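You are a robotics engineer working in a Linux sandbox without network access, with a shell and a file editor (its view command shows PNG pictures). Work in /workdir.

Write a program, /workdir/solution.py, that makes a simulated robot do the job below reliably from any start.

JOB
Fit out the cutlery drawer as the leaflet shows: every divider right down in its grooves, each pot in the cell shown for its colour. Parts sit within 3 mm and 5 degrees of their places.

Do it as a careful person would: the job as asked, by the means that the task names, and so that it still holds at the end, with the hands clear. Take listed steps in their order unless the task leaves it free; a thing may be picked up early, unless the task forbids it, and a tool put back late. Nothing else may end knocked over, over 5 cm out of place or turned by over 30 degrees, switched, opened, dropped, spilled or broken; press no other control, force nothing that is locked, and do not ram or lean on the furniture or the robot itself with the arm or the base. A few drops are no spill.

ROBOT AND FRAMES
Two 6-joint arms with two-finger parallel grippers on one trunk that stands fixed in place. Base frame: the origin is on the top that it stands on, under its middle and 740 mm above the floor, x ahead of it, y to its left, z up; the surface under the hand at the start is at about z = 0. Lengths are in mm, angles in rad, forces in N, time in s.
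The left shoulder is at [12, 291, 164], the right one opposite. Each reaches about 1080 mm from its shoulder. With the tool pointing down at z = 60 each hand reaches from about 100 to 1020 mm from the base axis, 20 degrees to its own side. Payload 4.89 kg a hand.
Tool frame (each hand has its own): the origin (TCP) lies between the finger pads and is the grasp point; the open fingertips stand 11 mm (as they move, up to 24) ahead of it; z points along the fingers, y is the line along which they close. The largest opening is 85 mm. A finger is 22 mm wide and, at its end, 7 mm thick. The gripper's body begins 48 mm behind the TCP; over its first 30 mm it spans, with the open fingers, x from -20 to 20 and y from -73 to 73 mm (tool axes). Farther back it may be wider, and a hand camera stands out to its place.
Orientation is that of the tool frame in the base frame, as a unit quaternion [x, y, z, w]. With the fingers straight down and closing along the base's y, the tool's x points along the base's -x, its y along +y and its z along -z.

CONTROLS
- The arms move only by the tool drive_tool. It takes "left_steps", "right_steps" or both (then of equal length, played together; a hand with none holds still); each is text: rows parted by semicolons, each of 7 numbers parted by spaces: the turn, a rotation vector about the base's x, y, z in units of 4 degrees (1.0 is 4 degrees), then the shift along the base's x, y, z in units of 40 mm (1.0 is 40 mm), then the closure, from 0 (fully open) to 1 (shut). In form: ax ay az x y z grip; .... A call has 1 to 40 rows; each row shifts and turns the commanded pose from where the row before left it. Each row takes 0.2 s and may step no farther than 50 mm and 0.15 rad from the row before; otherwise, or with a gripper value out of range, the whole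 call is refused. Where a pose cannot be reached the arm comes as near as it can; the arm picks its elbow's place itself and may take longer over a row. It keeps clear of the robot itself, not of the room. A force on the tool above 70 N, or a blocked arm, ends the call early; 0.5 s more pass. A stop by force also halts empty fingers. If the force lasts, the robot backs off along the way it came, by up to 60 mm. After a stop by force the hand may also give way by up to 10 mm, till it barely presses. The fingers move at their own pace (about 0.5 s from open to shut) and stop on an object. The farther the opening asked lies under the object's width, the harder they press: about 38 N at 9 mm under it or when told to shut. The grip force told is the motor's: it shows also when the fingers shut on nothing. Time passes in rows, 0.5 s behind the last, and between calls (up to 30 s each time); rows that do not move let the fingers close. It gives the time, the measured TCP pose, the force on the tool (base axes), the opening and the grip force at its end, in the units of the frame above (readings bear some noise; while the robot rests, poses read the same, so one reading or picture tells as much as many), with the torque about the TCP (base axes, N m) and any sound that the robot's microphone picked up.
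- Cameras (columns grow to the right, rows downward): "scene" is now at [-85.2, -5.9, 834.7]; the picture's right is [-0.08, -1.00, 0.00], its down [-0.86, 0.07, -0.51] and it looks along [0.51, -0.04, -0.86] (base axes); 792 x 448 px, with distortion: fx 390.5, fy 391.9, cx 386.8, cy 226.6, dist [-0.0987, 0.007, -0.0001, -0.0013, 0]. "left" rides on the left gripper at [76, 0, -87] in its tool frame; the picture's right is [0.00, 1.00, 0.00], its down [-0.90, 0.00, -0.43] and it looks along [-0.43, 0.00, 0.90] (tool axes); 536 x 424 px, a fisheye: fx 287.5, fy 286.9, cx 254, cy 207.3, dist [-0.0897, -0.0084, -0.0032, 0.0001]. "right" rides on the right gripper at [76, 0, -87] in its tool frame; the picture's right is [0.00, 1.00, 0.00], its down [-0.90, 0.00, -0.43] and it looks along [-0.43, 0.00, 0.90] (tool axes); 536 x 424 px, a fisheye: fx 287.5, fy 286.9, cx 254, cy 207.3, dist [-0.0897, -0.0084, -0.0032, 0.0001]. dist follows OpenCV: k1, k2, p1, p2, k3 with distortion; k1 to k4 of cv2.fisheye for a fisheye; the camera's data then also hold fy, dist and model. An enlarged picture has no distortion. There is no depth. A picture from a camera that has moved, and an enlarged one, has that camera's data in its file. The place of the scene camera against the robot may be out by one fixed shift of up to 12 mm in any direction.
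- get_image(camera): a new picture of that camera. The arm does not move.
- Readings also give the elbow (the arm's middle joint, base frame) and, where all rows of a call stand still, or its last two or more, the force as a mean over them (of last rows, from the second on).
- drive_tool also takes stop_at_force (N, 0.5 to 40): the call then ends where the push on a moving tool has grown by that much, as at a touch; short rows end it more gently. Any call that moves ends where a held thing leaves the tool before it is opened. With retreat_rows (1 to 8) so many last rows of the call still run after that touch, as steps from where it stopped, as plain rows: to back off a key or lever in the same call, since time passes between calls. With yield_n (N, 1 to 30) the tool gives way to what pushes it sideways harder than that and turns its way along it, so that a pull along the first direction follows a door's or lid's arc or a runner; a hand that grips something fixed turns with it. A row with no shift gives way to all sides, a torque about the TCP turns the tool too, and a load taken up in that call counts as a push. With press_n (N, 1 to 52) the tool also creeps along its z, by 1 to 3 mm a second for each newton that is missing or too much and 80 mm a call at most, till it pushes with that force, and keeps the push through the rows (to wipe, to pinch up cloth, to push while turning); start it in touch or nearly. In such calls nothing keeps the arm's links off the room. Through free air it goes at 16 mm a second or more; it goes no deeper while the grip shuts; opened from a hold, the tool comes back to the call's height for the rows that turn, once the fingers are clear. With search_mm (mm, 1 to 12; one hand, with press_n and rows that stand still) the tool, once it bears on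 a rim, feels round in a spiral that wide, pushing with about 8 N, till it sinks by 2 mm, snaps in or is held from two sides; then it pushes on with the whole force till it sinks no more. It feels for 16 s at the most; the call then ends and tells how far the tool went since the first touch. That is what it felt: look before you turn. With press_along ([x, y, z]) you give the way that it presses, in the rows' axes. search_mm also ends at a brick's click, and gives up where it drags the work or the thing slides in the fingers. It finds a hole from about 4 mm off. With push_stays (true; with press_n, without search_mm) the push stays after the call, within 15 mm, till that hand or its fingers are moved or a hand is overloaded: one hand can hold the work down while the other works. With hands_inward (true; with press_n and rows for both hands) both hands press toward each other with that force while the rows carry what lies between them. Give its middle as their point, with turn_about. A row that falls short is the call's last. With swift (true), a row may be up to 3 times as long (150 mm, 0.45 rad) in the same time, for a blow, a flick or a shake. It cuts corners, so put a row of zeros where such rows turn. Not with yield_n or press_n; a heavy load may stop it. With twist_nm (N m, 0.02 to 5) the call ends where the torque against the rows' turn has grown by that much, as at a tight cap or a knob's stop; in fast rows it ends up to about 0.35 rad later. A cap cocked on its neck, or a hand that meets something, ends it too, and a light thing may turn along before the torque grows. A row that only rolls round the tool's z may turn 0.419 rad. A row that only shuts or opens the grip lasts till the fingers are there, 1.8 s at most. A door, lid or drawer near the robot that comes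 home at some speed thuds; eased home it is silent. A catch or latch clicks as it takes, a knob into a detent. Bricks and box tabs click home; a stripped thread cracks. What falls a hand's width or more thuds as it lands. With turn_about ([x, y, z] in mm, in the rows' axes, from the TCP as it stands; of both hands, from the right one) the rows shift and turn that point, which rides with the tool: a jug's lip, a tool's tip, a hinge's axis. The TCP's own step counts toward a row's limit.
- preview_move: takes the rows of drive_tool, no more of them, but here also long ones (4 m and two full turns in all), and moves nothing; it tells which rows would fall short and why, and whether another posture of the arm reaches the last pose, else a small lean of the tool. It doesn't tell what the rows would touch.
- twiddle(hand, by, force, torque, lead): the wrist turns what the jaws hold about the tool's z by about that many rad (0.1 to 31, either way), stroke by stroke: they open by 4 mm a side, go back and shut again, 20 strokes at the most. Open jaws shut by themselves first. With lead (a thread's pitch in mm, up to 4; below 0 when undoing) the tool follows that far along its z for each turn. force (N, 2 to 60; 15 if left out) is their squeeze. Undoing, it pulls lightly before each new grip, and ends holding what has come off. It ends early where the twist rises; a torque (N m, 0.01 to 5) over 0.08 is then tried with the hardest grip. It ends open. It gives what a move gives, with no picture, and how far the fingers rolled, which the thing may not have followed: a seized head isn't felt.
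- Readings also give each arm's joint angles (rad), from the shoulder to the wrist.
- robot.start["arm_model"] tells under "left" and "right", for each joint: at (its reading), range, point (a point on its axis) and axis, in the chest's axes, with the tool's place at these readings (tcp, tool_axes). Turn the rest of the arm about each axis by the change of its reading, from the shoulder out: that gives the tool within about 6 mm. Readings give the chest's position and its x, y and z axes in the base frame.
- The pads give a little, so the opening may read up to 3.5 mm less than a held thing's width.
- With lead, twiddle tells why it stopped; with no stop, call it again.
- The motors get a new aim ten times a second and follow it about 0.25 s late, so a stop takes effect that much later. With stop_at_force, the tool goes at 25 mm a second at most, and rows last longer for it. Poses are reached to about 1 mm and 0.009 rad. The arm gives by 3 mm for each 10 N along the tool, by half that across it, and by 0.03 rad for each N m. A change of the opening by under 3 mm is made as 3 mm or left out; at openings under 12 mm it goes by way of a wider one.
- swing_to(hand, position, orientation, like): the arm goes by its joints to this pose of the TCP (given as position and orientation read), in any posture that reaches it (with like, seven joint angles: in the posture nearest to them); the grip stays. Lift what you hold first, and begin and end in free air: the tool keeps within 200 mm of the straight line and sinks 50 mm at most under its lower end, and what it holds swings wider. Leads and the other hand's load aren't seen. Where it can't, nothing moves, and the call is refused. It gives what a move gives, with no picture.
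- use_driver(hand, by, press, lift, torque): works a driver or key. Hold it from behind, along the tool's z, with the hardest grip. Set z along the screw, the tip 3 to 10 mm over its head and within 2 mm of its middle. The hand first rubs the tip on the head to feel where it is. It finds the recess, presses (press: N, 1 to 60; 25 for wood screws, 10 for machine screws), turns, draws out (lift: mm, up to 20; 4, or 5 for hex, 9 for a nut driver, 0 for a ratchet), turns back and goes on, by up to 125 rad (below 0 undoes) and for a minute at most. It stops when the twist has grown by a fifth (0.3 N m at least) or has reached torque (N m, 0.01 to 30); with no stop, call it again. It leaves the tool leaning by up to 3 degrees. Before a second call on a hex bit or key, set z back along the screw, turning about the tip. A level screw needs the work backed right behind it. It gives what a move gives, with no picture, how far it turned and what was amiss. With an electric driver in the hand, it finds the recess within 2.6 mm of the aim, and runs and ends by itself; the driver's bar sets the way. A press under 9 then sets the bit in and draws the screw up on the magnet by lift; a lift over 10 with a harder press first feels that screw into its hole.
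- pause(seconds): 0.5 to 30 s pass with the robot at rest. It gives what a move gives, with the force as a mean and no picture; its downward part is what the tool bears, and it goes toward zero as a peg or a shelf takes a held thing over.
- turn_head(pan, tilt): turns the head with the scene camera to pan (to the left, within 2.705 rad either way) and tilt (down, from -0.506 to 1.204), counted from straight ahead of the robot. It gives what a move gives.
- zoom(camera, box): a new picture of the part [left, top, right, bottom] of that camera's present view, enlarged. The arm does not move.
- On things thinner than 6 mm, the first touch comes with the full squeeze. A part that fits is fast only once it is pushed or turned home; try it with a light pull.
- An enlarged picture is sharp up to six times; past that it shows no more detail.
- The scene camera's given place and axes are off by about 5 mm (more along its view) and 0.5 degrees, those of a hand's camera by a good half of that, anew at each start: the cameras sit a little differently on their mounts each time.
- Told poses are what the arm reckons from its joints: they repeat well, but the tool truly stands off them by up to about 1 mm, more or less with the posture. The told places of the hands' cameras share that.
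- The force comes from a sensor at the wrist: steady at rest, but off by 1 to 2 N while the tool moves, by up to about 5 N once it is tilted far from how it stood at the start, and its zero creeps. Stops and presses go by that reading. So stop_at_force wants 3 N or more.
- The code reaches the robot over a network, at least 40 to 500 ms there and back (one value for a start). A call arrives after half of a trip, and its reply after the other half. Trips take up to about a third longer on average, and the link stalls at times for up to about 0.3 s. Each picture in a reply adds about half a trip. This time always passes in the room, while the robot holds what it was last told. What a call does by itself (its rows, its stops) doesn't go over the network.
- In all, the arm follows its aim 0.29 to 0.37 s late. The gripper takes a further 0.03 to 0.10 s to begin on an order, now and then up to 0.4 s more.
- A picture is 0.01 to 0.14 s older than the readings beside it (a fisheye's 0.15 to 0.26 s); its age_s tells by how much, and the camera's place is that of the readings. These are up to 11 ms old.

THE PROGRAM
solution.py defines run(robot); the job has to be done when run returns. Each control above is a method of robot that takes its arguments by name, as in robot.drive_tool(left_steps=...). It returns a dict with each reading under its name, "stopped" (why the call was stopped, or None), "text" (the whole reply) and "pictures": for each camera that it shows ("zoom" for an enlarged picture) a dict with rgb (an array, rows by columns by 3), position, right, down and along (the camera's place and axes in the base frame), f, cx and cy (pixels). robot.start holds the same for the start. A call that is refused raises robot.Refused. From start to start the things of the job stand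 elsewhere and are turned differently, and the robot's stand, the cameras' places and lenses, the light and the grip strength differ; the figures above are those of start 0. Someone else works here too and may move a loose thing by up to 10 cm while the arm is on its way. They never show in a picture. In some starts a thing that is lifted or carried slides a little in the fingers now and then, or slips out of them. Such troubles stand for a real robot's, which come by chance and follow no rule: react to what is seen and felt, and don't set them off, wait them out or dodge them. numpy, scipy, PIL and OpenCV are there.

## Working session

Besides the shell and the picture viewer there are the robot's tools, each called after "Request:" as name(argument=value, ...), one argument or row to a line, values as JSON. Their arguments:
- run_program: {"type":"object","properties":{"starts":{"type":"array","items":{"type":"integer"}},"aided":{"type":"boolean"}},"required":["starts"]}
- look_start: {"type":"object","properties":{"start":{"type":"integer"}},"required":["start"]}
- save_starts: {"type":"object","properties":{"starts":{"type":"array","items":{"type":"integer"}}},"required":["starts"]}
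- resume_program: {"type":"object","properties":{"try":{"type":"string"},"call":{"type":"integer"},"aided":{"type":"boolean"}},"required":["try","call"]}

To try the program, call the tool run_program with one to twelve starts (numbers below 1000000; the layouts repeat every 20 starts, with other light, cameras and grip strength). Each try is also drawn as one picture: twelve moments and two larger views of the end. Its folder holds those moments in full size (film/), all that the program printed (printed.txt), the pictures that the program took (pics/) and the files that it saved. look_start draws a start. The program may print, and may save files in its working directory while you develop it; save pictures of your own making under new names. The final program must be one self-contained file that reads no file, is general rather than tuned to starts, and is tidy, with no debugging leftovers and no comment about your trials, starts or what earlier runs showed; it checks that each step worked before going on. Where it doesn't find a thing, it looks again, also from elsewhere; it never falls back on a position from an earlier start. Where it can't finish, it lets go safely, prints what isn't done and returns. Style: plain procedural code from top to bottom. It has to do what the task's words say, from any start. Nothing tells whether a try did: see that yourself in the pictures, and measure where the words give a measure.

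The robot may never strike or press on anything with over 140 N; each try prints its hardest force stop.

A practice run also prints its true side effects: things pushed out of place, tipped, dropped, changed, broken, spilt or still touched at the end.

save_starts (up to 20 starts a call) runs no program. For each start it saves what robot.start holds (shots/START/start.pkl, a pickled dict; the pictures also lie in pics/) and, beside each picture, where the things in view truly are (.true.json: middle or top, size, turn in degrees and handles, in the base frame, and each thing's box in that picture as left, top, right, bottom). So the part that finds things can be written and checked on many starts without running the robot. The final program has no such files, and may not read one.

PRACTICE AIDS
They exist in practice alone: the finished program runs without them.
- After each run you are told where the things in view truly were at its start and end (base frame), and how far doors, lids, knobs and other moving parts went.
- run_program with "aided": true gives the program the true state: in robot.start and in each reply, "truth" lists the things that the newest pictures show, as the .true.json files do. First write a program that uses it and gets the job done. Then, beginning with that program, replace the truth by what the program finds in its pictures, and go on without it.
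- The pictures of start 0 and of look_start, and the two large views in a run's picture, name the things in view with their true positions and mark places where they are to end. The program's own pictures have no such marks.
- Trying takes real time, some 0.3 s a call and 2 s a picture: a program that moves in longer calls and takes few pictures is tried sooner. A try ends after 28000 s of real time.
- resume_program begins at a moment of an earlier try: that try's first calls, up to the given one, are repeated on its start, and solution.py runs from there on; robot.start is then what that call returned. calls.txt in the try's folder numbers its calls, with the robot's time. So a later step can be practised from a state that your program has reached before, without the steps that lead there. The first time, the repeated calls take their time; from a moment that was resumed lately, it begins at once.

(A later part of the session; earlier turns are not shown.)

Request:
run_program(
  starts=[21,22,23,24,25,26,28,29,30,31,32,38],
  aided=true,
)

```text
start 21: the program ran to its end; ended at 676 s after 366 calls; force stops 0; side effects: none; picture: runs/018_start21/film.png
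truly, at the start (base frame, mm): lengthwise divider middle [370.0, 205.0, 37.0], turned -90.0 degrees; lengthwise divider middle [370.0, 250.0, 37.0], turned -90.0 degrees; lengthwise divider middle [370.0, 295.0, 37.0], turned -90.0 degrees; cross divider middle [370.0, 340.0, 37.0], turned 0.0 degrees; short divider middle [260.0, -265.0, 37.0], turned -90.0 degrees; short divider middle [305.0, -265.0, 37.0], turned -90.0 degrees; short divider middle [350.0, -265.0, 37.0], turned -90.0 degrees; green pot middle [410.0, -265.0, 39.0], turned -90.0 degrees; white pot middle [495.0, -265.0, 39.0], turned -90.0 degrees; green pot middle [514.0, -460.0, 27.0], turned 95.0 degrees; white pot middle [443.0, -339.0, 39.0], turned 178.0 degrees; orange t-shirt middle [672.0, -433.0, 44.0], its own corners (two of the hem, then the upper outer ends) [[680.0, -527.0, 3.0], [654.0, -423.0, 2.0], [801.0, -514.0, 12.0], [613.0, -502.0, 1.0]], the middle of its top edge [704.0, -323.0, 5.0], 12% lying open; cutlery drawer leaflet middle [700.0, 70.0, 133.0], turned -95.0 degrees; drawer box middle [366.0, -15.0, 52.0], turned -90.0 degrees; drawer parts board middle [370.0, -15.0, 13.0], turned -90.0 degrees
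truly, at the end (base frame, mm): lengthwise divider middle [375.0, -92.0, 45.0], turned -90.0 degrees; lengthwise divider middle [375.0, -15.0, 45.0], turned -90.0 degrees; lengthwise divider middle [375.0, 63.0, 45.0], turned -90.0 degrees; cross divider middle [433.0, -15.0, 45.0], turned 90.0 degrees; short divider middle [335.0, -131.0, 45.0], turned -90.0 degrees; short divider middle [335.0, -54.0, 45.0], turned -90.0 degrees; short divider middle [335.0, 102.0, 45.0], turned -90.0 degrees; green pot middle [466.0, 101.0, 47.0], turned -91.0 degrees; white pot middle [467.0, 23.0, 47.0], turned -91.0 degrees; green pot middle [467.0, -55.0, 47.0], turned 90.0 degrees; white pot middle [466.0, -131.0, 47.0], turned 91.0 degrees; orange t-shirt middle [672.0, -433.0, 44.0], its own corners (two of the hem, then the upper outer ends) [[680.0, -527.0, 3.0], [654.0, -423.0, 2.0], [801.0, -514.0, 12.0], [613.0, -502.0, 1.0]], the middle of its top edge [704.0, -323.0, 5.0], 12% lying open
end t=676 calls 366 cpu 70 placed 11

start 22: the program ran to its end; ended at 593 s after 364 calls; force stops 0; side effects: none; picture: runs/018_start22/film.png
truly, at the start (base frame, mm): lengthwise divider middle [370.0, 305.0, 37.0], turned -90.0 degrees; lengthwise divider middle [370.0, 350.0, 37.0], turned -90.0 degrees; lengthwise divider middle [370.0, 395.0, 37.0], turned -90.0 degrees; cross divider middle [370.0, 440.0, 37.0], turned 0.0 degrees; short divider middle [260.0, -165.0, 37.0], turned -90.0 degrees; short divider middle [305.0, -165.0, 37.0], turned -90.0 degrees; short divider middle [350.0, -165.0, 37.0], turned -90.0 degrees; green pot middle [410.0, -165.0, 39.0], turned -90.0 degrees; white pot middle [545.0, -188.0, 35.0], turned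 0.0 degrees; green pot middle [440.0, -359.0, 27.0], turned -120.0 degrees; white pot middle [410.0, -265.0, 39.0], turned -90.0 degrees; cutlery drawer leaflet middle [654.0, 188.0, 133.0], turned -92.0 degrees; orange t-shirt middle [672.0, -334.0, 44.0], its own corners (two of the hem, then the upper outer ends) [[680.0, -427.0, 3.0], [654.0, -323.0, 2.0], [801.0, -414.0, 12.0], [613.0, -402.0, 1.0]], the middle of its top edge [704.0, -223.0, 5.0], 12% lying open; drawer box middle [366.0, 85.0, 52.0], turned -90.0 degrees; drawer parts board middle [370.0, 85.0, 13.0], turned -90.0 degrees; folded orange t-shirt middle [984.0, -302.0, 29.0], turned 1.0 degrees
truly, at the end (base frame, mm): lengthwise divider middle [375.0, 85.0, 45.0], turned -90.0 degrees; lengthwise divider middle [375.0, 7.0, 45.0], turned -90.0 degrees; lengthwise divider middle [375.0, 162.0, 45.0], turned -90.0 degrees; cross divider middle [433.0, 85.0, 45.0], turned 90.0 degrees; short divider middle [335.0, -31.0, 45.0], turned -90.0 degrees; short divider middle [335.0, 46.0, 45.0], turned -90.0 degrees; short divider middle [335.0, 202.0, 45.0], turned -90.0 degrees; green pot middle [467.0, 46.0, 47.0], turned -90.0 degrees; white pot middle [465.0, -32.0, 47.0], turned -91.0 degrees; green pot middle [467.0, 202.0, 47.0], turned -91.0 degrees; white pot middle [466.0, 123.0, 47.0], turned -90.0 degrees
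end t=593 calls 364 cpu 69 placed 11

start 23: the program ran to its end; ended at 618 s after 372 calls; force stops 0; side effects: none; picture: runs/018_start23/film.png
truly, at the start (base frame, mm): lengthwise divider middle [320.0, 205.0, 37.0], turned -90.0 degrees; lengthwise divider middle [320.0, 250.0, 37.0], turned -90.0 degrees; lengthwise divider middle [320.0, 295.0, 37.0], turned -90.0 degrees; cross divider middle [320.0, 340.0, 37.0], turned 0.0 degrees; short divider middle [210.0, -265.0, 37.0], turned -90.0 degrees; short divider middle [255.0, -265.0, 37.0], turned -90.0 degrees; short divider middle [300.0, -265.0, 37.0], turned -90.0 degrees; green pot middle [360.0, -265.0, 39.0], turned -90.0 degrees; white pot middle [445.0, -265.0, 39.0], turned -90.0 degrees; green pot middle [478.0, -361.0, 39.0], turned 177.0 degrees; white pot middle [389.0, -455.0, 27.0], turned -73.0 degrees; cutlery drawer leaflet middle [641.0, 64.0, 133.0], turned -93.0 degrees; orange t-shirt middle [622.0, -433.0, 44.0], its own corners (two of the hem, then the upper outer ends) [[630.0, -527.0, 3.0], [604.0, -423.0, 2.0], [751.0, -514.0, 12.0], [563.0, -502.0, 1.0]], the middle of its top edge [654.0, -323.0, 5.0], 12% lying open; drawer box middle [316.0, -15.0, 52.0], turned -90.0 degrees; drawer parts board middle [320.0, -15.0, 13.0], turned -90.0 degrees
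truly, at the end (base frame, mm): lengthwise divider middle [325.0, -92.0, 45.0], turned -90.0 degrees; lengthwise divider middle [325.0, -15.0, 45.0], turned -90.0 degrees; lengthwise divider middle [325.0, 63.0, 45.0], turned -90.0 degrees; cross divider middle [383.0, -15.0, 45.0], turned 90.0 degrees; short divider middle [285.0, -131.0, 45.0], turned -90.0 degrees; short divider middle [285.0, -53.0, 45.0], turned -90.0 degrees; short divider middle [285.0, 102.0, 45.0], turned -90.0 degrees; green pot middle [416.0, 102.0, 47.0], turned -90.0 degrees; white pot middle [417.0, -132.0, 47.0], turned -91.0 degrees; green pot middle [415.0, -53.0, 47.0], turned 90.0 degrees; white pot middle [416.0, 23.0, 47.0], turned -90.0 degrees; orange t-shirt middle [622.0, -433.0, 44.0], its own corners (two of the hem, then the upper outer ends) [[630.0, -527.0, 3.0], [604.0, -423.0, 2.0], [751.0, -514.0, 12.0], [563.0, -502.0, 1.0]], the middle of its top edge [654.0, -323.0, 5.0], 12% lying open
end t=618 calls 372 cpu 70 placed 11

start 24: the program ran to its end; ended at 562 s after 359 calls; force stops 0; side effects: none; picture: runs/018_start24/film.png
truly, at the start (base frame, mm): lengthwise divider middle [370.0, 305.0, 37.0], turned -90.0 degrees; lengthwise divider middle [370.0, 350.0, 37.0], turned -90.0 degrees; lengthwise divider middle [370.0, 395.0, 37.0], turned -90.0 degrees; cross divider middle [370.0, 440.0, 37.0], turned 0.0 degrees; short divider middle [260.0, -165.0, 37.0], turned -90.0 degrees; short divider middle [305.0, -165.0, 37.0], turned -90.0 degrees; short divider middle [350.0, -165.0, 37.0], turned -90.0 degrees; green pot middle [410.0, -165.0, 39.0], turned -90.0 degrees; white pot middle [501.0, -178.0, 39.0], turned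 -112.0 degrees; green pot middle [522.0, -285.0, 39.0], turned -38.0 degrees; white pot middle [395.0, -332.0, 36.0], turned 54.0 degrees; cutlery drawer leaflet middle [670.0, 202.0, 133.0], turned -88.0 degrees; orange t-shirt middle [672.0, -333.0, 44.0], its own corners (two of the hem, then the upper outer ends) [[680.0, -427.0, 3.0], [654.0, -323.0, 2.0], [801.0, -414.0, 12.0], [613.0, -402.0, 1.0]], the middle of its top edge [704.0, -223.0, 5.0], 12% lying open; drawer box middle [366.0, 85.0, 52.0], turned -90.0 degrees; drawer parts board middle [370.0, 85.0, 13.0], turned -90.0 degrees
truly, at the end (base frame, mm): lengthwise divider middle [375.0, 8.0, 45.0], turned -90.0 degrees; lengthwise divider middle [376.0, 163.0, 45.0], turned -90.0 degrees; lengthwise divider middle [375.0, 85.0, 45.0], turned -90.0 degrees; cross divider middle [433.0, 85.0, 45.0], turned 90.0 degrees; short divider middle [335.0, -31.0, 45.0], turned -90.0 degrees; short divider middle [335.0, 46.0, 45.0], turned -90.0 degrees; short divider middle [336.0, 202.0, 45.0], turned -90.0 degrees; green pot middle [466.0, 47.0, 47.0], turned -89.0 degrees; white pot middle [467.0, 123.0, 47.0], turned -92.0 degrees; green pot middle [466.0, 202.0, 47.0], turned -89.0 degrees; white pot middle [466.0, -31.0, 47.0], turned 91.0 degrees
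end t=562 calls 359 cpu 72 placed 11

start 25: the program ran to its end; ended at 597 s after 361 calls; force stops 0; side effects: none; picture: runs/018_start25/film.png
truly, at the start (base frame, mm): lengthwise divider middle [370.0, 255.0, 37.0], turned -90.0 degrees; lengthwise divider middle [370.0, 300.0, 37.0], turned -90.0 degrees; lengthwise divider middle [370.0, 345.0, 37.0], turned -90.0 degrees; cross divider middle [370.0, 390.0, 37.0], turned 0.0 degrees; short divider middle [260.0, -215.0, 37.0], turned -90.0 degrees; short divider middle [305.0, -215.0, 37.0], turned -90.0 degrees; short divider middle [350.0, -215.0, 37.0], turned -90.0 degrees; green pot middle [410.0, -215.0, 39.0], turned -90.0 degrees; white pot middle [528.0, -235.0, 39.0], turned -160.0 degrees; green pot middle [496.0, -414.0, 27.0], turned 131.0 degrees; white pot middle [402.0, -385.0, 35.0], turned -111.0 degrees; cutlery drawer leaflet middle [674.0, 62.0, 133.0], turned -94.0 degrees; orange t-shirt middle [672.0, -384.0, 44.0], its own corners (two of the hem, then the upper outer ends) [[680.0, -477.0, 3.0], [654.0, -373.0, 2.0], [801.0, -464.0, 12.0], [613.0, -452.0, 1.0]], the middle of its top edge [704.0, -273.0, 5.0], 12% lying open; drawer box middle [366.0, 35.0, 52.0], turned -90.0 degrees; drawer parts board middle [370.0, 35.0, 13.0], turned -90.0 degrees
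truly, at the end (base frame, mm): lengthwise divider middle [375.0, -43.0, 45.0], turned -90.0 degrees; lengthwise divider middle [375.0, 112.0, 45.0], turned -90.0 degrees; lengthwise divider middle [375.0, 35.0, 45.0], turned -90.0 degrees; cross divider middle [433.0, 34.0, 45.0], turned -90.0 degrees; short divider middle [335.0, -81.0, 45.0], turned -90.0 degrees; short divider middle [335.0, -4.0, 45.0], turned -90.0 degrees; short divider middle [335.0, 151.0, 45.0], turned -90.0 degrees; green pot middle [466.0, 150.0, 47.0], turned -90.0 degrees; white pot middle [467.0, -81.0, 47.0], turned -89.0 degrees; green pot middle [466.0, -3.0, 47.0], turned 91.0 degrees; white pot middle [466.0, 74.0, 47.0], turned -91.0 degrees; orange t-shirt middle [672.0, -384.0, 44.0], its own corners (two of the hem, then the upper outer ends) [[680.0, -477.0, 3.0], [654.0, -373.0, 2.0], [801.0, -464.0, 12.0], [613.0, -452.0, 1.0]], the middle of its top edge [704.0, -273.0, 5.0], 12% lying open
end t=597 calls 361 cpu 71 placed 11

start 26: the program ran to its end; ended at 29 s after 18 calls; force stops 0; side effects: none; picture: runs/018_start26/film.png
truly, at the start (base frame, mm): lengthwise divider middle [370.0, 105.0, 37.0], turned -90.0 degrees; lengthwise divider middle [370.0, 150.0, 37.0], turned -90.0 degrees; lengthwise divider middle [370.0, 195.0, 37.0], turned -90.0 degrees; cross divider middle [370.0, 240.0, 37.0], turned 0.0 degrees; short divider middle [260.0, -365.0, 37.0], turned -90.0 degrees; short divider middle [305.0, -365.0, 37.0], turned -90.0 degrees; short divider middle [350.0, -365.0, 37.0], turned -90.0 degrees; green pot middle [410.0, -365.0, 39.0], turned -90.0 degrees; white pot middle [488.0, -388.0, 39.0], turned 7.0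 degrees; green pot middle [550.0, -465.0, 34.0], turned 95.0 degrees; white pot middle [410.0, -465.0, 39.0], turned -90.0 degrees; drawer box middle [366.0, -115.0, 52.0], turned -90.0 degrees; cutlery drawer leaflet middle [683.0, -109.0, 133.0], turned -91.0 degrees; drawer parts board middle [370.0, -115.0, 13.0], turned -90.0 degrees; orange t-shirt middle [672.0, -533.0, 44.0], its own corners (two of the hem, then the upper outer ends) [[680.0, -627.0, 3.0], [654.0, -523.0, 2.0], [801.0, -614.0, 12.0], [613.0, -602.0, 1.0]], the middle of its top edge [704.0, -423.0, 5.0], 12% lying open
truly, at the end (base frame, mm): lengthwise divider middle [370.0, 105.0, 37.0], turned -90.0 degrees; lengthwise divider middle [370.0, 150.0, 37.0], turned -90.0 degrees; lengthwise divider middle [370.0, 195.0, 37.0], turned -90.0 degrees; cross divider middle [370.0, 240.0, 37.0], turned 0.0 degrees; short divider middle [260.0, -365.0, 37.0], turned -90.0 degrees; short divider middle [305.0, -365.0, 37.0], turned -90.0 degrees; short divider middle [350.0, -365.0, 37.0], turned -90.0 degrees; green pot middle [410.0, -365.0, 39.0], turned -90.0 degrees; white pot middle [488.0, -388.0, 39.0], turned 7.0 degrees; green pot middle [550.0, -465.0, 34.0], turned 95.0 degrees; white pot middle [410.0, -465.0, 39.0], turned -90.0 degrees; orange t-shirt middle [672.0, -533.0, 44.0], its own corners (two of the hem, then the upper outer ends) [[680.0, -627.0, 3.0], [654.0, -523.0, 2.0], [801.0, -614.0, 12.0], [613.0, -602.0, 1.0]], the middle of its top edge [704.0, -423.0, 5.0], 12% lying open
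t))
         ~~~~^^^^^^^^^^^^^
  File "solution.py", line 976, in run
    find_drawer()
    ~~~~~~~~~~~^^
  File "solution.py", line 571, in find_drawer
    raise Unfinished("the drawer was not found")
<run_path>.Unfinished: the drawer was not found

end t=26 calls 18 cpu 13 placed 0

start 28: the program ran to its end; ended at 662 s after 356 calls; force stops 0; side effects: none; picture: runs/018_start28/film.png
truly, at the start (base frame, mm): lengthwise divider middle [370.0, 205.0, 37.0], turned -90.0 degrees; lengthwise divider middle [370.0, 250.0, 37.0], turned -90.0 degrees; lengthwise divider middle [370.0, 295.0, 37.0], turned -90.0 degrees; cross divider middle [370.0, 340.0, 37.0], turned 0.0 degrees; short divider middle [260.0, -265.0, 37.0], turned -90.0 degrees; short divider middle [305.0, -265.0, 37.0], turned -90.0 degrees; short divider middle [350.0, -265.0, 37.0], turned -90.0 degrees; green pot middle [410.0, -265.0, 39.0], turned -90.0 degrees; white pot middle [521.0, -285.0, 39.0], turned -31.0 degrees; green pot middle [486.0, -450.0, 27.0], turned -1.0 degrees; white pot middle [410.0, -365.0, 39.0], turned -90.0 degrees; cutlery drawer leaflet middle [675.0, 4.0, 133.0], turned -93.0 degrees; orange t-shirt middle [672.0, -433.0, 44.0], its own corners (two of the hem, then the upper outer ends) [[680.0, -527.0, 3.0], [654.0, -423.0, 2.0], [801.0, -514.0, 12.0], [613.0, -502.0, 1.0]], the middle of its top edge [704.0, -323.0, 5.0], 12% lying open; drawer box middle [366.0, -15.0, 52.0], turned -90.0 degrees; drawer parts board middle [370.0, -15.0, 13.0], turned -90.0 degrees
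truly, at the end (base frame, mm): lengthwise divider middle [375.0, -92.0, 45.0], turned -90.0 degrees; lengthwise divider middle [375.0, -15.0, 45.0], turned -90.0 degrees; lengthwise divider middle [375.0, 62.0, 45.0], turned -90.0 degrees; cross divider middle [433.0, -15.0, 45.0], turned -90.0 degrees; short divider middle [335.0, -131.0, 45.0], turned -90.0 degrees; short divider middle [335.0, -54.0, 45.0], turned -90.0 degrees; short divider middle [335.0, 101.0, 45.0], turned -90.0 degrees; green pot middle [465.0, 101.0, 47.0], turned -90.0 degrees; white pot middle [466.0, -132.0, 47.0], turned -91.0 degrees; green pot middle [466.0, -54.0, 47.0], turned -92.0 degrees; white pot middle [465.0, 23.0, 47.0], turned -90.0 degrees; orange t-shirt middle [672.0, -433.0, 44.0], its own corners (two of the hem, then the upper outer ends) [[680.0, -527.0, 3.0], [654.0, -423.0, 2.0], [801.0, -514.0, 12.0], [613.0, -502.0, 1.0]], the middle of its top edge [704.0, -323.0, 5.0], 12% lying open
end t=662 calls 356 cpu 71 placed 11

start 29: the program ran to its end; ended at 281 s after 146 calls; force stops 0; side effects: none; picture: runs/018_start29/film.png
truly, at the start (base frame, mm): lengthwise divider middle [370.0, 255.0, 37.0], turned -90.0 degrees; lengthwise divider middle [370.0, 300.0, 37.0], turned -90.0 degrees; lengthwise divider middle [370.0, 345.0, 37.0], turned -90.0 degrees; cross divider middle [370.0, 390.0, 37.0], turned 0.0 degrees; short divider middle [260.0, -215.0, 37.0], turned -90.0 degrees; short divider middle [305.0, -215.0, 37.0], turned -90.0 degrees; short divider middle [350.0, -215.0, 37.0], turned -90.0 degrees; green pot middle [410.0, -215.0, 39.0], turned -90.0 degrees; white pot middle [495.0, -215.0, 39.0], turned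 -90.0 degrees; green pot middle [514.0, -389.0, 35.0], turned -49.0 degrees; white pot middle [400.0, -379.0, 36.0], turned 70.0 degrees; cutlery drawer leaflet middle [656.0, 37.0, 133.0], turned -89.0 degrees; orange t-shirt middle [672.0, -384.0, 44.0], its own corners (two of the hem, then the upper outer ends) [[680.0, -477.0, 3.0], [654.0, -373.0, 2.0], [801.0, -464.0, 12.0], [613.0, -452.0, 1.0]], the middle of its top edge [704.0, -273.0, 5.0], 12% lying open; drawer box middle [366.0, 35.0, 52.0], turned -90.0 degrees; drawer parts board middle [370.0, 35.0, 13.0], turned -90.0 degrees
truly, at the end (base frame, mm): lengthwise divider middle [375.0, -43.0, 45.0], turned -90.0 degrees; lengthwise divider middle [371.0, 300.0, 37.0], turned -90.0 degrees; lengthwise divider middle [375.0, 35.0, 45.0], turned -90.0 degrees; cross divider middle [370.0, 390.0, 37.0], turned 0.0 degrees; short divider middle [260.0, -215.0, 37.0], turned -90.0 degrees; short divider middle [305.0, -215.0, 37.0], turned -90.0 degrees; short divider middle [350.0, -215.0, 37.0], turned -90.0 degrees; green pot middle [410.0, -215.0, 39.0], turned -90.0 degrees; white pot middle [495.0, -215.0, 39.0], turned -90.0 degrees; green pot middle [514.0, -389.0, 35.0], turned -49.0 degrees; white pot middle [400.0, -379.0, 36.0], turned 70.0 degrees; drawer box middle [366.0, 34.0, 52.0], turned -90.0 degrees; drawer parts board middle [370.0, 35.0, 13.0], turned -90.0 degrees; cutlery drawer leaflet middle [656.0, 37.0, 133.0], turned -89.0 degrees; orange t-shirt middle [672.0, -384.0, 44.0], its own corners (two of the hem, then the upper outer ends) [[680.0, -477.0, 3.0], [654.0, -373.0, 2.0], [801.0, -464.0, 12.0], [613.0, -452.0, 1.0]], the middle of its top edge [704.0, -273.0, 5.0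], 12% lying open
a part slipped out of the fingers
end t=281 calls 146 cpu 41 placed 2

start 30: the program ran to its end; ended at 613 s after 350 calls; force stops 0; side effects: none; picture: runs/018_start30/film.png
truly, at the start (base frame, mm): lengthwise divider middle [370.0, 155.0, 37.0], turned -90.0 degrees; lengthwise divider middle [370.0, 200.0, 37.0], turned -90.0 degrees; lengthwise divider middle [370.0, 245.0, 37.0], turned -90.0 degrees; cross divider middle [370.0, 290.0, 37.0], turned 0.0 degrees; short divider middle [260.0, -315.0, 37.0], turned -90.0 degrees; short divider middle [305.0, -315.0, 37.0], turned -90.0 degrees; short divider middle [350.0, -315.0, 37.0], turned -90.0 degrees; green pot middle [417.0, -329.0, 39.0], turned -174.0 degrees; white pot middle [495.0, -315.0, 39.0], turned -90.0 degrees; green pot middle [519.0, -491.0, 34.0], turned -62.0 degrees; white pot middle [418.0, -504.0, 33.0], turned -50.0 degrees; cutlery drawer leaflet middle [671.0, -64.0, 133.0], turned -88.0 degrees; drawer box middle [366.0, -65.0, 52.0], turned -90.0 degrees; drawer parts board middle [370.0, -65.0, 13.0], turned -90.0 degrees; orange t-shirt middle [672.0, -484.0, 44.0], its own corners (two of the hem, then the upper outer ends) [[680.0, -577.0, 3.0], [654.0, -473.0, 2.0], [801.0, -564.0, 12.0], [613.0, -552.0, 1.0]], the middle of its top edge [704.0, -373.0, 5.0], 12% lying open
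truly, at the end (base frame, mm): lengthwise divider middle [375.0, 13.0, 45.0], turned -90.0 degrees; lengthwise divider middle [376.0, -65.0, 45.0], turned -90.0 degrees; lengthwise divider middle [375.0, -142.0, 45.0], turned -90.0 degrees; cross divider middle [433.0, -65.0, 45.0], turned -90.0 degrees; short divider middle [335.0, -182.0, 45.0], turned -90.0 degrees; short divider middle [336.0, -104.0, 45.0], turned -90.0 degrees; short divider middle [335.0, 51.0, 45.0], turned -90.0 degrees; green pot middle [466.0, 51.0, 47.0], turned -92.0 degrees; white pot middle [467.0, -181.0, 47.0], turned -91.0 degrees; green pot middle [467.0, -104.0, 47.0], turned -90.0 degrees; white pot middle [466.0, -27.0, 47.0], turned -89.0 degrees; orange t-shirt middle [672.0, -484.0, 44.0], its own corners (two of the hem, then the upper outer ends) [[680.0, -577.0, 3.0], [654.0, -473.0, 2.0], [801.0, -564.0, 12.0], [613.0, -552.0, 1.0]], the middle of its top edge [704.0, -373.0, 5.0], 12% lying open
end t=613 calls 350 cpu 71 placed 11

start 31: the program ran to its end; ended at 385 s after 234 calls; force stops 0; side effects: none; picture: runs/018_start31/film.png
truly, at the start (base frame, mm): lengthwise divider middle [370.0, 305.0, 37.0], turned -90.0 degrees; lengthwise divider middle [370.0, 350.0, 37.0], turned -90.0 degrees; lengthwise divider middle [370.0, 395.0, 37.0], turned -90.0 degrees; cross divider middle [370.0, 440.0, 37.0], turned 0.0 degrees; short divider middle [260.0, -165.0, 37.0], turned -90.0 degrees; short divider middle [305.0, -165.0, 37.0], turned -90.0 degrees; short divider middle [350.0, -165.0, 37.0], turned -90.0 degrees; green pot middle [410.0, -165.0, 39.0], turned -90.0 degrees; white pot middle [496.0, -205.0, 39.0],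 turned -144.0 degrees; green pot middle [517.0, -305.0, 39.0], turned -21.0 degrees; white pot middle [410.0, -345.0, 34.0], turned 109.0 degrees; cutlery drawer leaflet middle [675.0, 134.0, 133.0], turned -86.0 degrees; orange t-shirt middle [672.0, -334.0, 44.0], its own corners (two of the hem, then the upper outer ends) [[680.0, -427.0, 3.0], [654.0, -323.0, 2.0], [801.0, -414.0, 12.0], [613.0, -402.0, 1.0]], the middle of its top edge [704.0, -223.0, 5.0], 12% lying open; drawer box middle [366.0, 85.0, 52.0], turned -90.0 degrees; drawer parts board middle [370.0, 85.0, 13.0], turned -90.0 degrees
truly, at the end (base frame, mm): lengthwise divider middle [375.0, 7.0, 45.0], turned -90.0 degrees; lengthwise divider middle [375.0, 85.0, 45.0], turned -90.0 degrees; lengthwise divider middle [375.0, 162.0, 45.0], turned -90.0 degrees; cross divider middle [433.0, 84.0, 45.0], turned -90.0 degrees; short divider middle [260.0, -165.0, 37.0], turned -90.0 degrees; short divider middle [305.0, -165.0, 37.0], turned -90.0 degrees; short divider middle [349.0, -165.0, 37.0], turned -90.0 degrees; green pot middle [410.0, -165.0, 39.0], turned -90.0 degrees; white pot middle [496.0, -205.0, 39.0], turned -144.0 degrees; green pot middle [517.0, -305.0, 39.0], turned -21.0 degrees; white pot middle [410.0, -345.0, 34.0], turned 109.0 degrees; drawer box middle [366.0, 85.0, 52.0], turned -90.0 degrees; drawer parts board middle [370.0, 85.0, 13.0], turned -90.0 degrees; orange t-shirt middle [672.0, -334.0, 44.0], its own corners (two of the hem, then the upper outer ends) [[680.0, -427.0, 3.0], [654.0, -323.0, 2.0], [801.0, -414.0, 12.0], [613.0, -402.0, 1.0]], the middle of its top edge [704.0, -223.0, 5.0], 12% lying open
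a part slipped out of the fingers
end t=385 calls 234 cpu 61 placed 4

start 32: the program ran to its end; ended at 575 s after 373 calls; force stops 0; side effects: none; picture: runs/018_start32/film.png
truly, at the start (base frame, mm): lengthwise divider middle [370.0, 255.0, 37.0], turned -90.0 degrees; lengthwise divider middle [370.0, 300.0, 37.0], turned -90.0 degrees; lengthwise divider middle [370.0, 345.0, 37.0], turned -90.0 degrees; cross divider middle [370.0, 390.0, 37.0], turned 0.0 degrees; short divider middle [260.0, -215.0, 37.0], turned -90.0 degrees; short divider middle [305.0, -215.0, 37.0], turned -90.0 degrees; short divider middle [350.0, -215.0, 37.0], turned -90.0 degrees; green pot middle [410.0, -215.0, 39.0], turned -90.0 degrees; white pot middle [493.0, -274.0, 39.0], turned 144.0 degrees; green pot middle [493.0, -410.0, 27.0], turned 129.0 degrees; white pot middle [410.0, -315.0, 39.0], turned -90.0 degrees; cutlery drawer leaflet middle [650.0, 122.0, 133.0], turned -90.0 degrees; drawer box middle [366.0, 35.0, 52.0], turned -90.0 degrees; drawer parts board middle [370.0, 35.0, 13.0], turned -90.0 degrees; orange t-shirt middle [672.0, -384.0, 44.0], its own corners (two of the hem, then the upper outer ends) [[680.0, -477.0, 3.0], [654.0, -373.0, 2.0], [801.0, -464.0, 12.0], [613.0, -452.0, 1.0]], the middle of its top edge [704.0, -273.0, 5.0], 12% lying open
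truly, at the end (base frame, mm): lengthwise divider middle [375.0, -43.0, 45.0], turned -90.0 degrees; lengthwise divider middle [376.0, 112.0, 45.0], turned -90.0 degrees; lengthwise divider middle [375.0, 35.0, 45.0], turned -90.0 degrees; cross divider middle [433.0, 35.0, 45.0], turned -90.0 degrees; short divider middle [335.0, -82.0, 45.0], turned -90.0 degrees; short divider middle [336.0, 151.0, 45.0], turned -90.0 degrees; short divider middle [335.0, -3.0, 45.0], turned -90.0 degrees; green pot middle [465.0, 151.0, 47.0], turned -90.0 degrees; white pot middle [466.0, -81.0, 47.0], turned 89.0 degrees; green pot middle [465.0, -5.0, 47.0], turned 90.0 degrees; white pot middle [467.0, 74.0, 47.0], turned -90.0 degrees; orange t-shirt middle [672.0, -384.0, 44.0], its own corners (two of the hem, then the upper outer ends) [[680.0, -477.0, 3.0], [654.0, -373.0, 2.0], [801.0, -464.0, 12.0], [613.0, -452.0, 1.0]], the middle of its top edge [704.0, -273.0, 5.0], 12% lying open
end t=575 calls 373 cpu 72 placed 11

start 38: the program ran to its end; ended at 651 s after 381 calls; force stops 0; side effects: none; picture: runs/018_start38/film.png
truly, at the start (base frame, mm): lengthwise divider middle [320.0, 155.0, 37.0], turned -90.0 degrees; lengthwise divider middle [320.0, 200.0, 37.0], turned -90.0 degrees; lengthwise divider middle [320.0, 245.0, 37.0], turned -90.0 degrees; cross divider middle [320.0, 290.0, 37.0], turned 0.0 degrees; short divider middle [210.0, -315.0, 37.0], turned -90.0 degrees; short divider middle [255.0, -315.0, 37.0], turned -90.0 degrees; short divider middle [300.0, -315.0, 37.0], turned -90.0 degrees; green pot middle [360.0, -315.0, 39.0], turned -90.0 degrees; white pot middle [445.0, -315.0, 39.0], turned -90.0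 degrees; green pot middle [445.0, -415.0, 39.0], turned -90.0 degrees; white pot middle [413.0, -514.0, 27.0], turned -82.0 degrees; orange t-shirt middle [622.0, -483.0, 44.0], its own corners (two of the hem, then the upper outer ends) [[630.0, -577.0, 3.0], [604.0, -473.0, 2.0], [751.0, -564.0, 12.0], [563.0, -552.0, 1.0]], the middle of its top edge [654.0, -373.0, 5.0], 12% lying open; drawer box middle [316.0, -65.0, 52.0], turned -90.0 degrees; cutlery drawer leaflet middle [595.0, -52.0, 133.0], turned -90.0 degrees; drawer parts board middle [320.0, -65.0, 13.0], turned -90.0 degrees
truly, at the end (base frame, mm): lengthwise divider middle [325.0, -143.0, 45.0], turned -90.0 degrees; lengthwise divider middle [325.0, -65.0, 45.0], turned -90.0 degrees; lengthwise divider middle [325.0, 12.0, 45.0], turned -90.0 degrees; cross divider middle [383.0, -65.0, 45.0], turned 90.0 degrees; short divider middle [285.0, -182.0, 45.0], turned -90.0 degrees; short divider middle [286.0, -103.0, 45.0], turned -90.0 degrees; short divider middle [285.0, 51.0, 45.0], turned -90.0 degrees; green pot middle [417.0, -104.0, 47.0], turned -90.0 degrees; white pot middle [417.0, -26.0, 47.0], turned -91.0 degrees; green pot middle [415.0, 52.0, 47.0], turned -90.0 degrees; white pot middle [416.0, -181.0, 47.0], turned -88.0 degrees; orange t-shirt middle [622.0, -483.0, 44.0], its own corners (two of the hem, then the upper outer ends) [[630.0, -577.0, 3.0], [604.0, -473.0, 2.0], [751.0, -564.0, 12.0], [563.0, -552.0, 1.0]], the middle of its top edge [654.0, -373.0, 5.0], 12% lying open
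the fingers did not close on a white pot
end t=651 calls 381 cpu 74 placed 11
```

```bash
cd /workdir; python summ.py 018
```

```text
018_start21 low 0.2 0.4 0.2 0.4 2.5 0.3 0.2 21.4 22.5 21.6 23.1 | min close 0.67 held 0.54 inspect 0.68
    slid 48:short[7.0, -0.3, 0.6, 0.0, -0.0, -0.0]
    off 69:green[-0.6, 0.4, 4.5, -0.0, -0.3, -0.7]
018_start22 low 0.1 0.0 0.0 1.0 0.6 0.1 0.7 25.2 14.0 22.5 19.8 | min close 0.59 held 0.54 inspect 0.73
    slid 48:short[5.0, 0.1, 0.5, 0.0, -0.2, -0.0] 65:white[-0.2, -0.3, 3.3, 0.0, -0.5, -0.0] 74:green[0.7, 0.1, -7.4, -0.0, -0.7, 0.0] 93:white[3.1, -0.6, -2.1, 0.0, -4.0, 0.0]
018_start23 low 0.5 0.2 0.2 0.2 55.1 1.4 0.4 0.2 22.0 21.1 23.6 22.7 | min close 0.64 held 0.62 inspect 0.72
    slid 96:green[-3.1, -0.0, 0.3, 0.0, 0.9, -0.0]
018_start24 low 0.1 0.7 -0.1 0.4 55.5 0.4 0.8 0.2 22.2 20.6 21.0 21.8 | min close 0.56 held 0.51 inspect 0.72
    [99] seated t=553 call 357 cpu 72: 0.71 0.76
018_start25 low 0.3 0.5 -0.6 0.1 0.5 0.1 0.1 21.5 20.3 22.7 22.1 | min close 0.61 held 0.61 inspect 0.73
    [68] seated t=449 call 269 cpu 62: 0.74 0.79
018_start26 low  | min
        raise Unfinished("the drawer was not found")
    <run_path>.Unfinished: the drawer was not found
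018_start28 low 0.5 0.2 0.2 -0.4 0.1 0.1 0.1 22.0 23.0 21.9 20.5 | min close 0.70 held 0.59 inspect 0.73
    slid 7:length[-0.6, 0.3, -3.4, -0.1, -0.2, -0.2] 15:length[0.2, 0.2, -3.1, -0.1, 0.2, -0.1]
018_start29 low 0.4 26.6 18.7 0.6 | min close 0.79 held 0.72 inspect 0.81
       ! 129 249.6 left [369.1, 299.4, 164.8] 0.0 stopped in row 5 (left hand): the held thing left the tool; the commanded pose is now the measured one []
    [30] mishap t=250 call 130 cpu 41: a part slipped out of the fingers
    [31] lost t=281 call 146 cpu 41: ('lengthwise divider', array([369.1, 299.4, 164.8]))
018_start30 low 0.1 0.2 0.1 -0.5 0.8 0.5 0.4 22.1 24.4 22.4 23.5 | min close 0.58 held 0.57 inspect 0.69
    slid 74:white[-0.1, 0.3, 0.5, -3.0, 0.0, -0.0] 83:green[4.2, -0.0, -1.0, -0.0, -0.7, -0.0]
018_start31 low 0.3 47.0 54.9 3.8 54.6 -0.3 0.2 -0.3 | min close 0.69 held 0.73 inspect 0.78
    slid 19:length[0.5, 0.3, 6.2, -0.1, -0.0, 0.1] 27:length[-0.0, -0.0, -3.8, -0.0, 0.0, -0.0]
       ! 219 361.3 right [349.7, -164.6, 165.5] 0.0 stopped in row 5 (right hand): the held thing left the tool; the commanded pose is now the measured one ['heard: thud']
    [55] mishap t=361 call 220 cpu 61: a part slipped out of the fingers
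    [56] lost t=385 call 234 cpu 61: ('short divider', array([ 349.7, -164.6,  165.5]))
018_start32 low 0.5 54.5 0.5 -0.2 0.4 0.5 0.1 0.3 22.2 21.4 20.6 23.1 | min close 0.61 held 0.56 inspect 0.60
    slid 60:short[-5.8, 0.2, 0.8, -0.0, -0.4, -0.0] 87:white[0.4, -0.3, -2.2, -0.0, -0.6, 0.1]
    off 101:green[0.8, -0.6, -0.2, 1.9, -5.8, 0.7]
018_start38 low 0.1 0.4 0.0 0.6 0.3 0.0 0.5 22.3 21.7 21.8 22.6 | min close 0.68 held 0.61 inspect 0.69
    off 91:green[-0.1, -0.5, 3.9, 0.2, -0.4, 0.5]
    [18] seated t=193 call 97 cpu 37: 0.76 0.81
    [72] mishap t=506 call 295 cpu 62: the fingers did not close on a white pot
```

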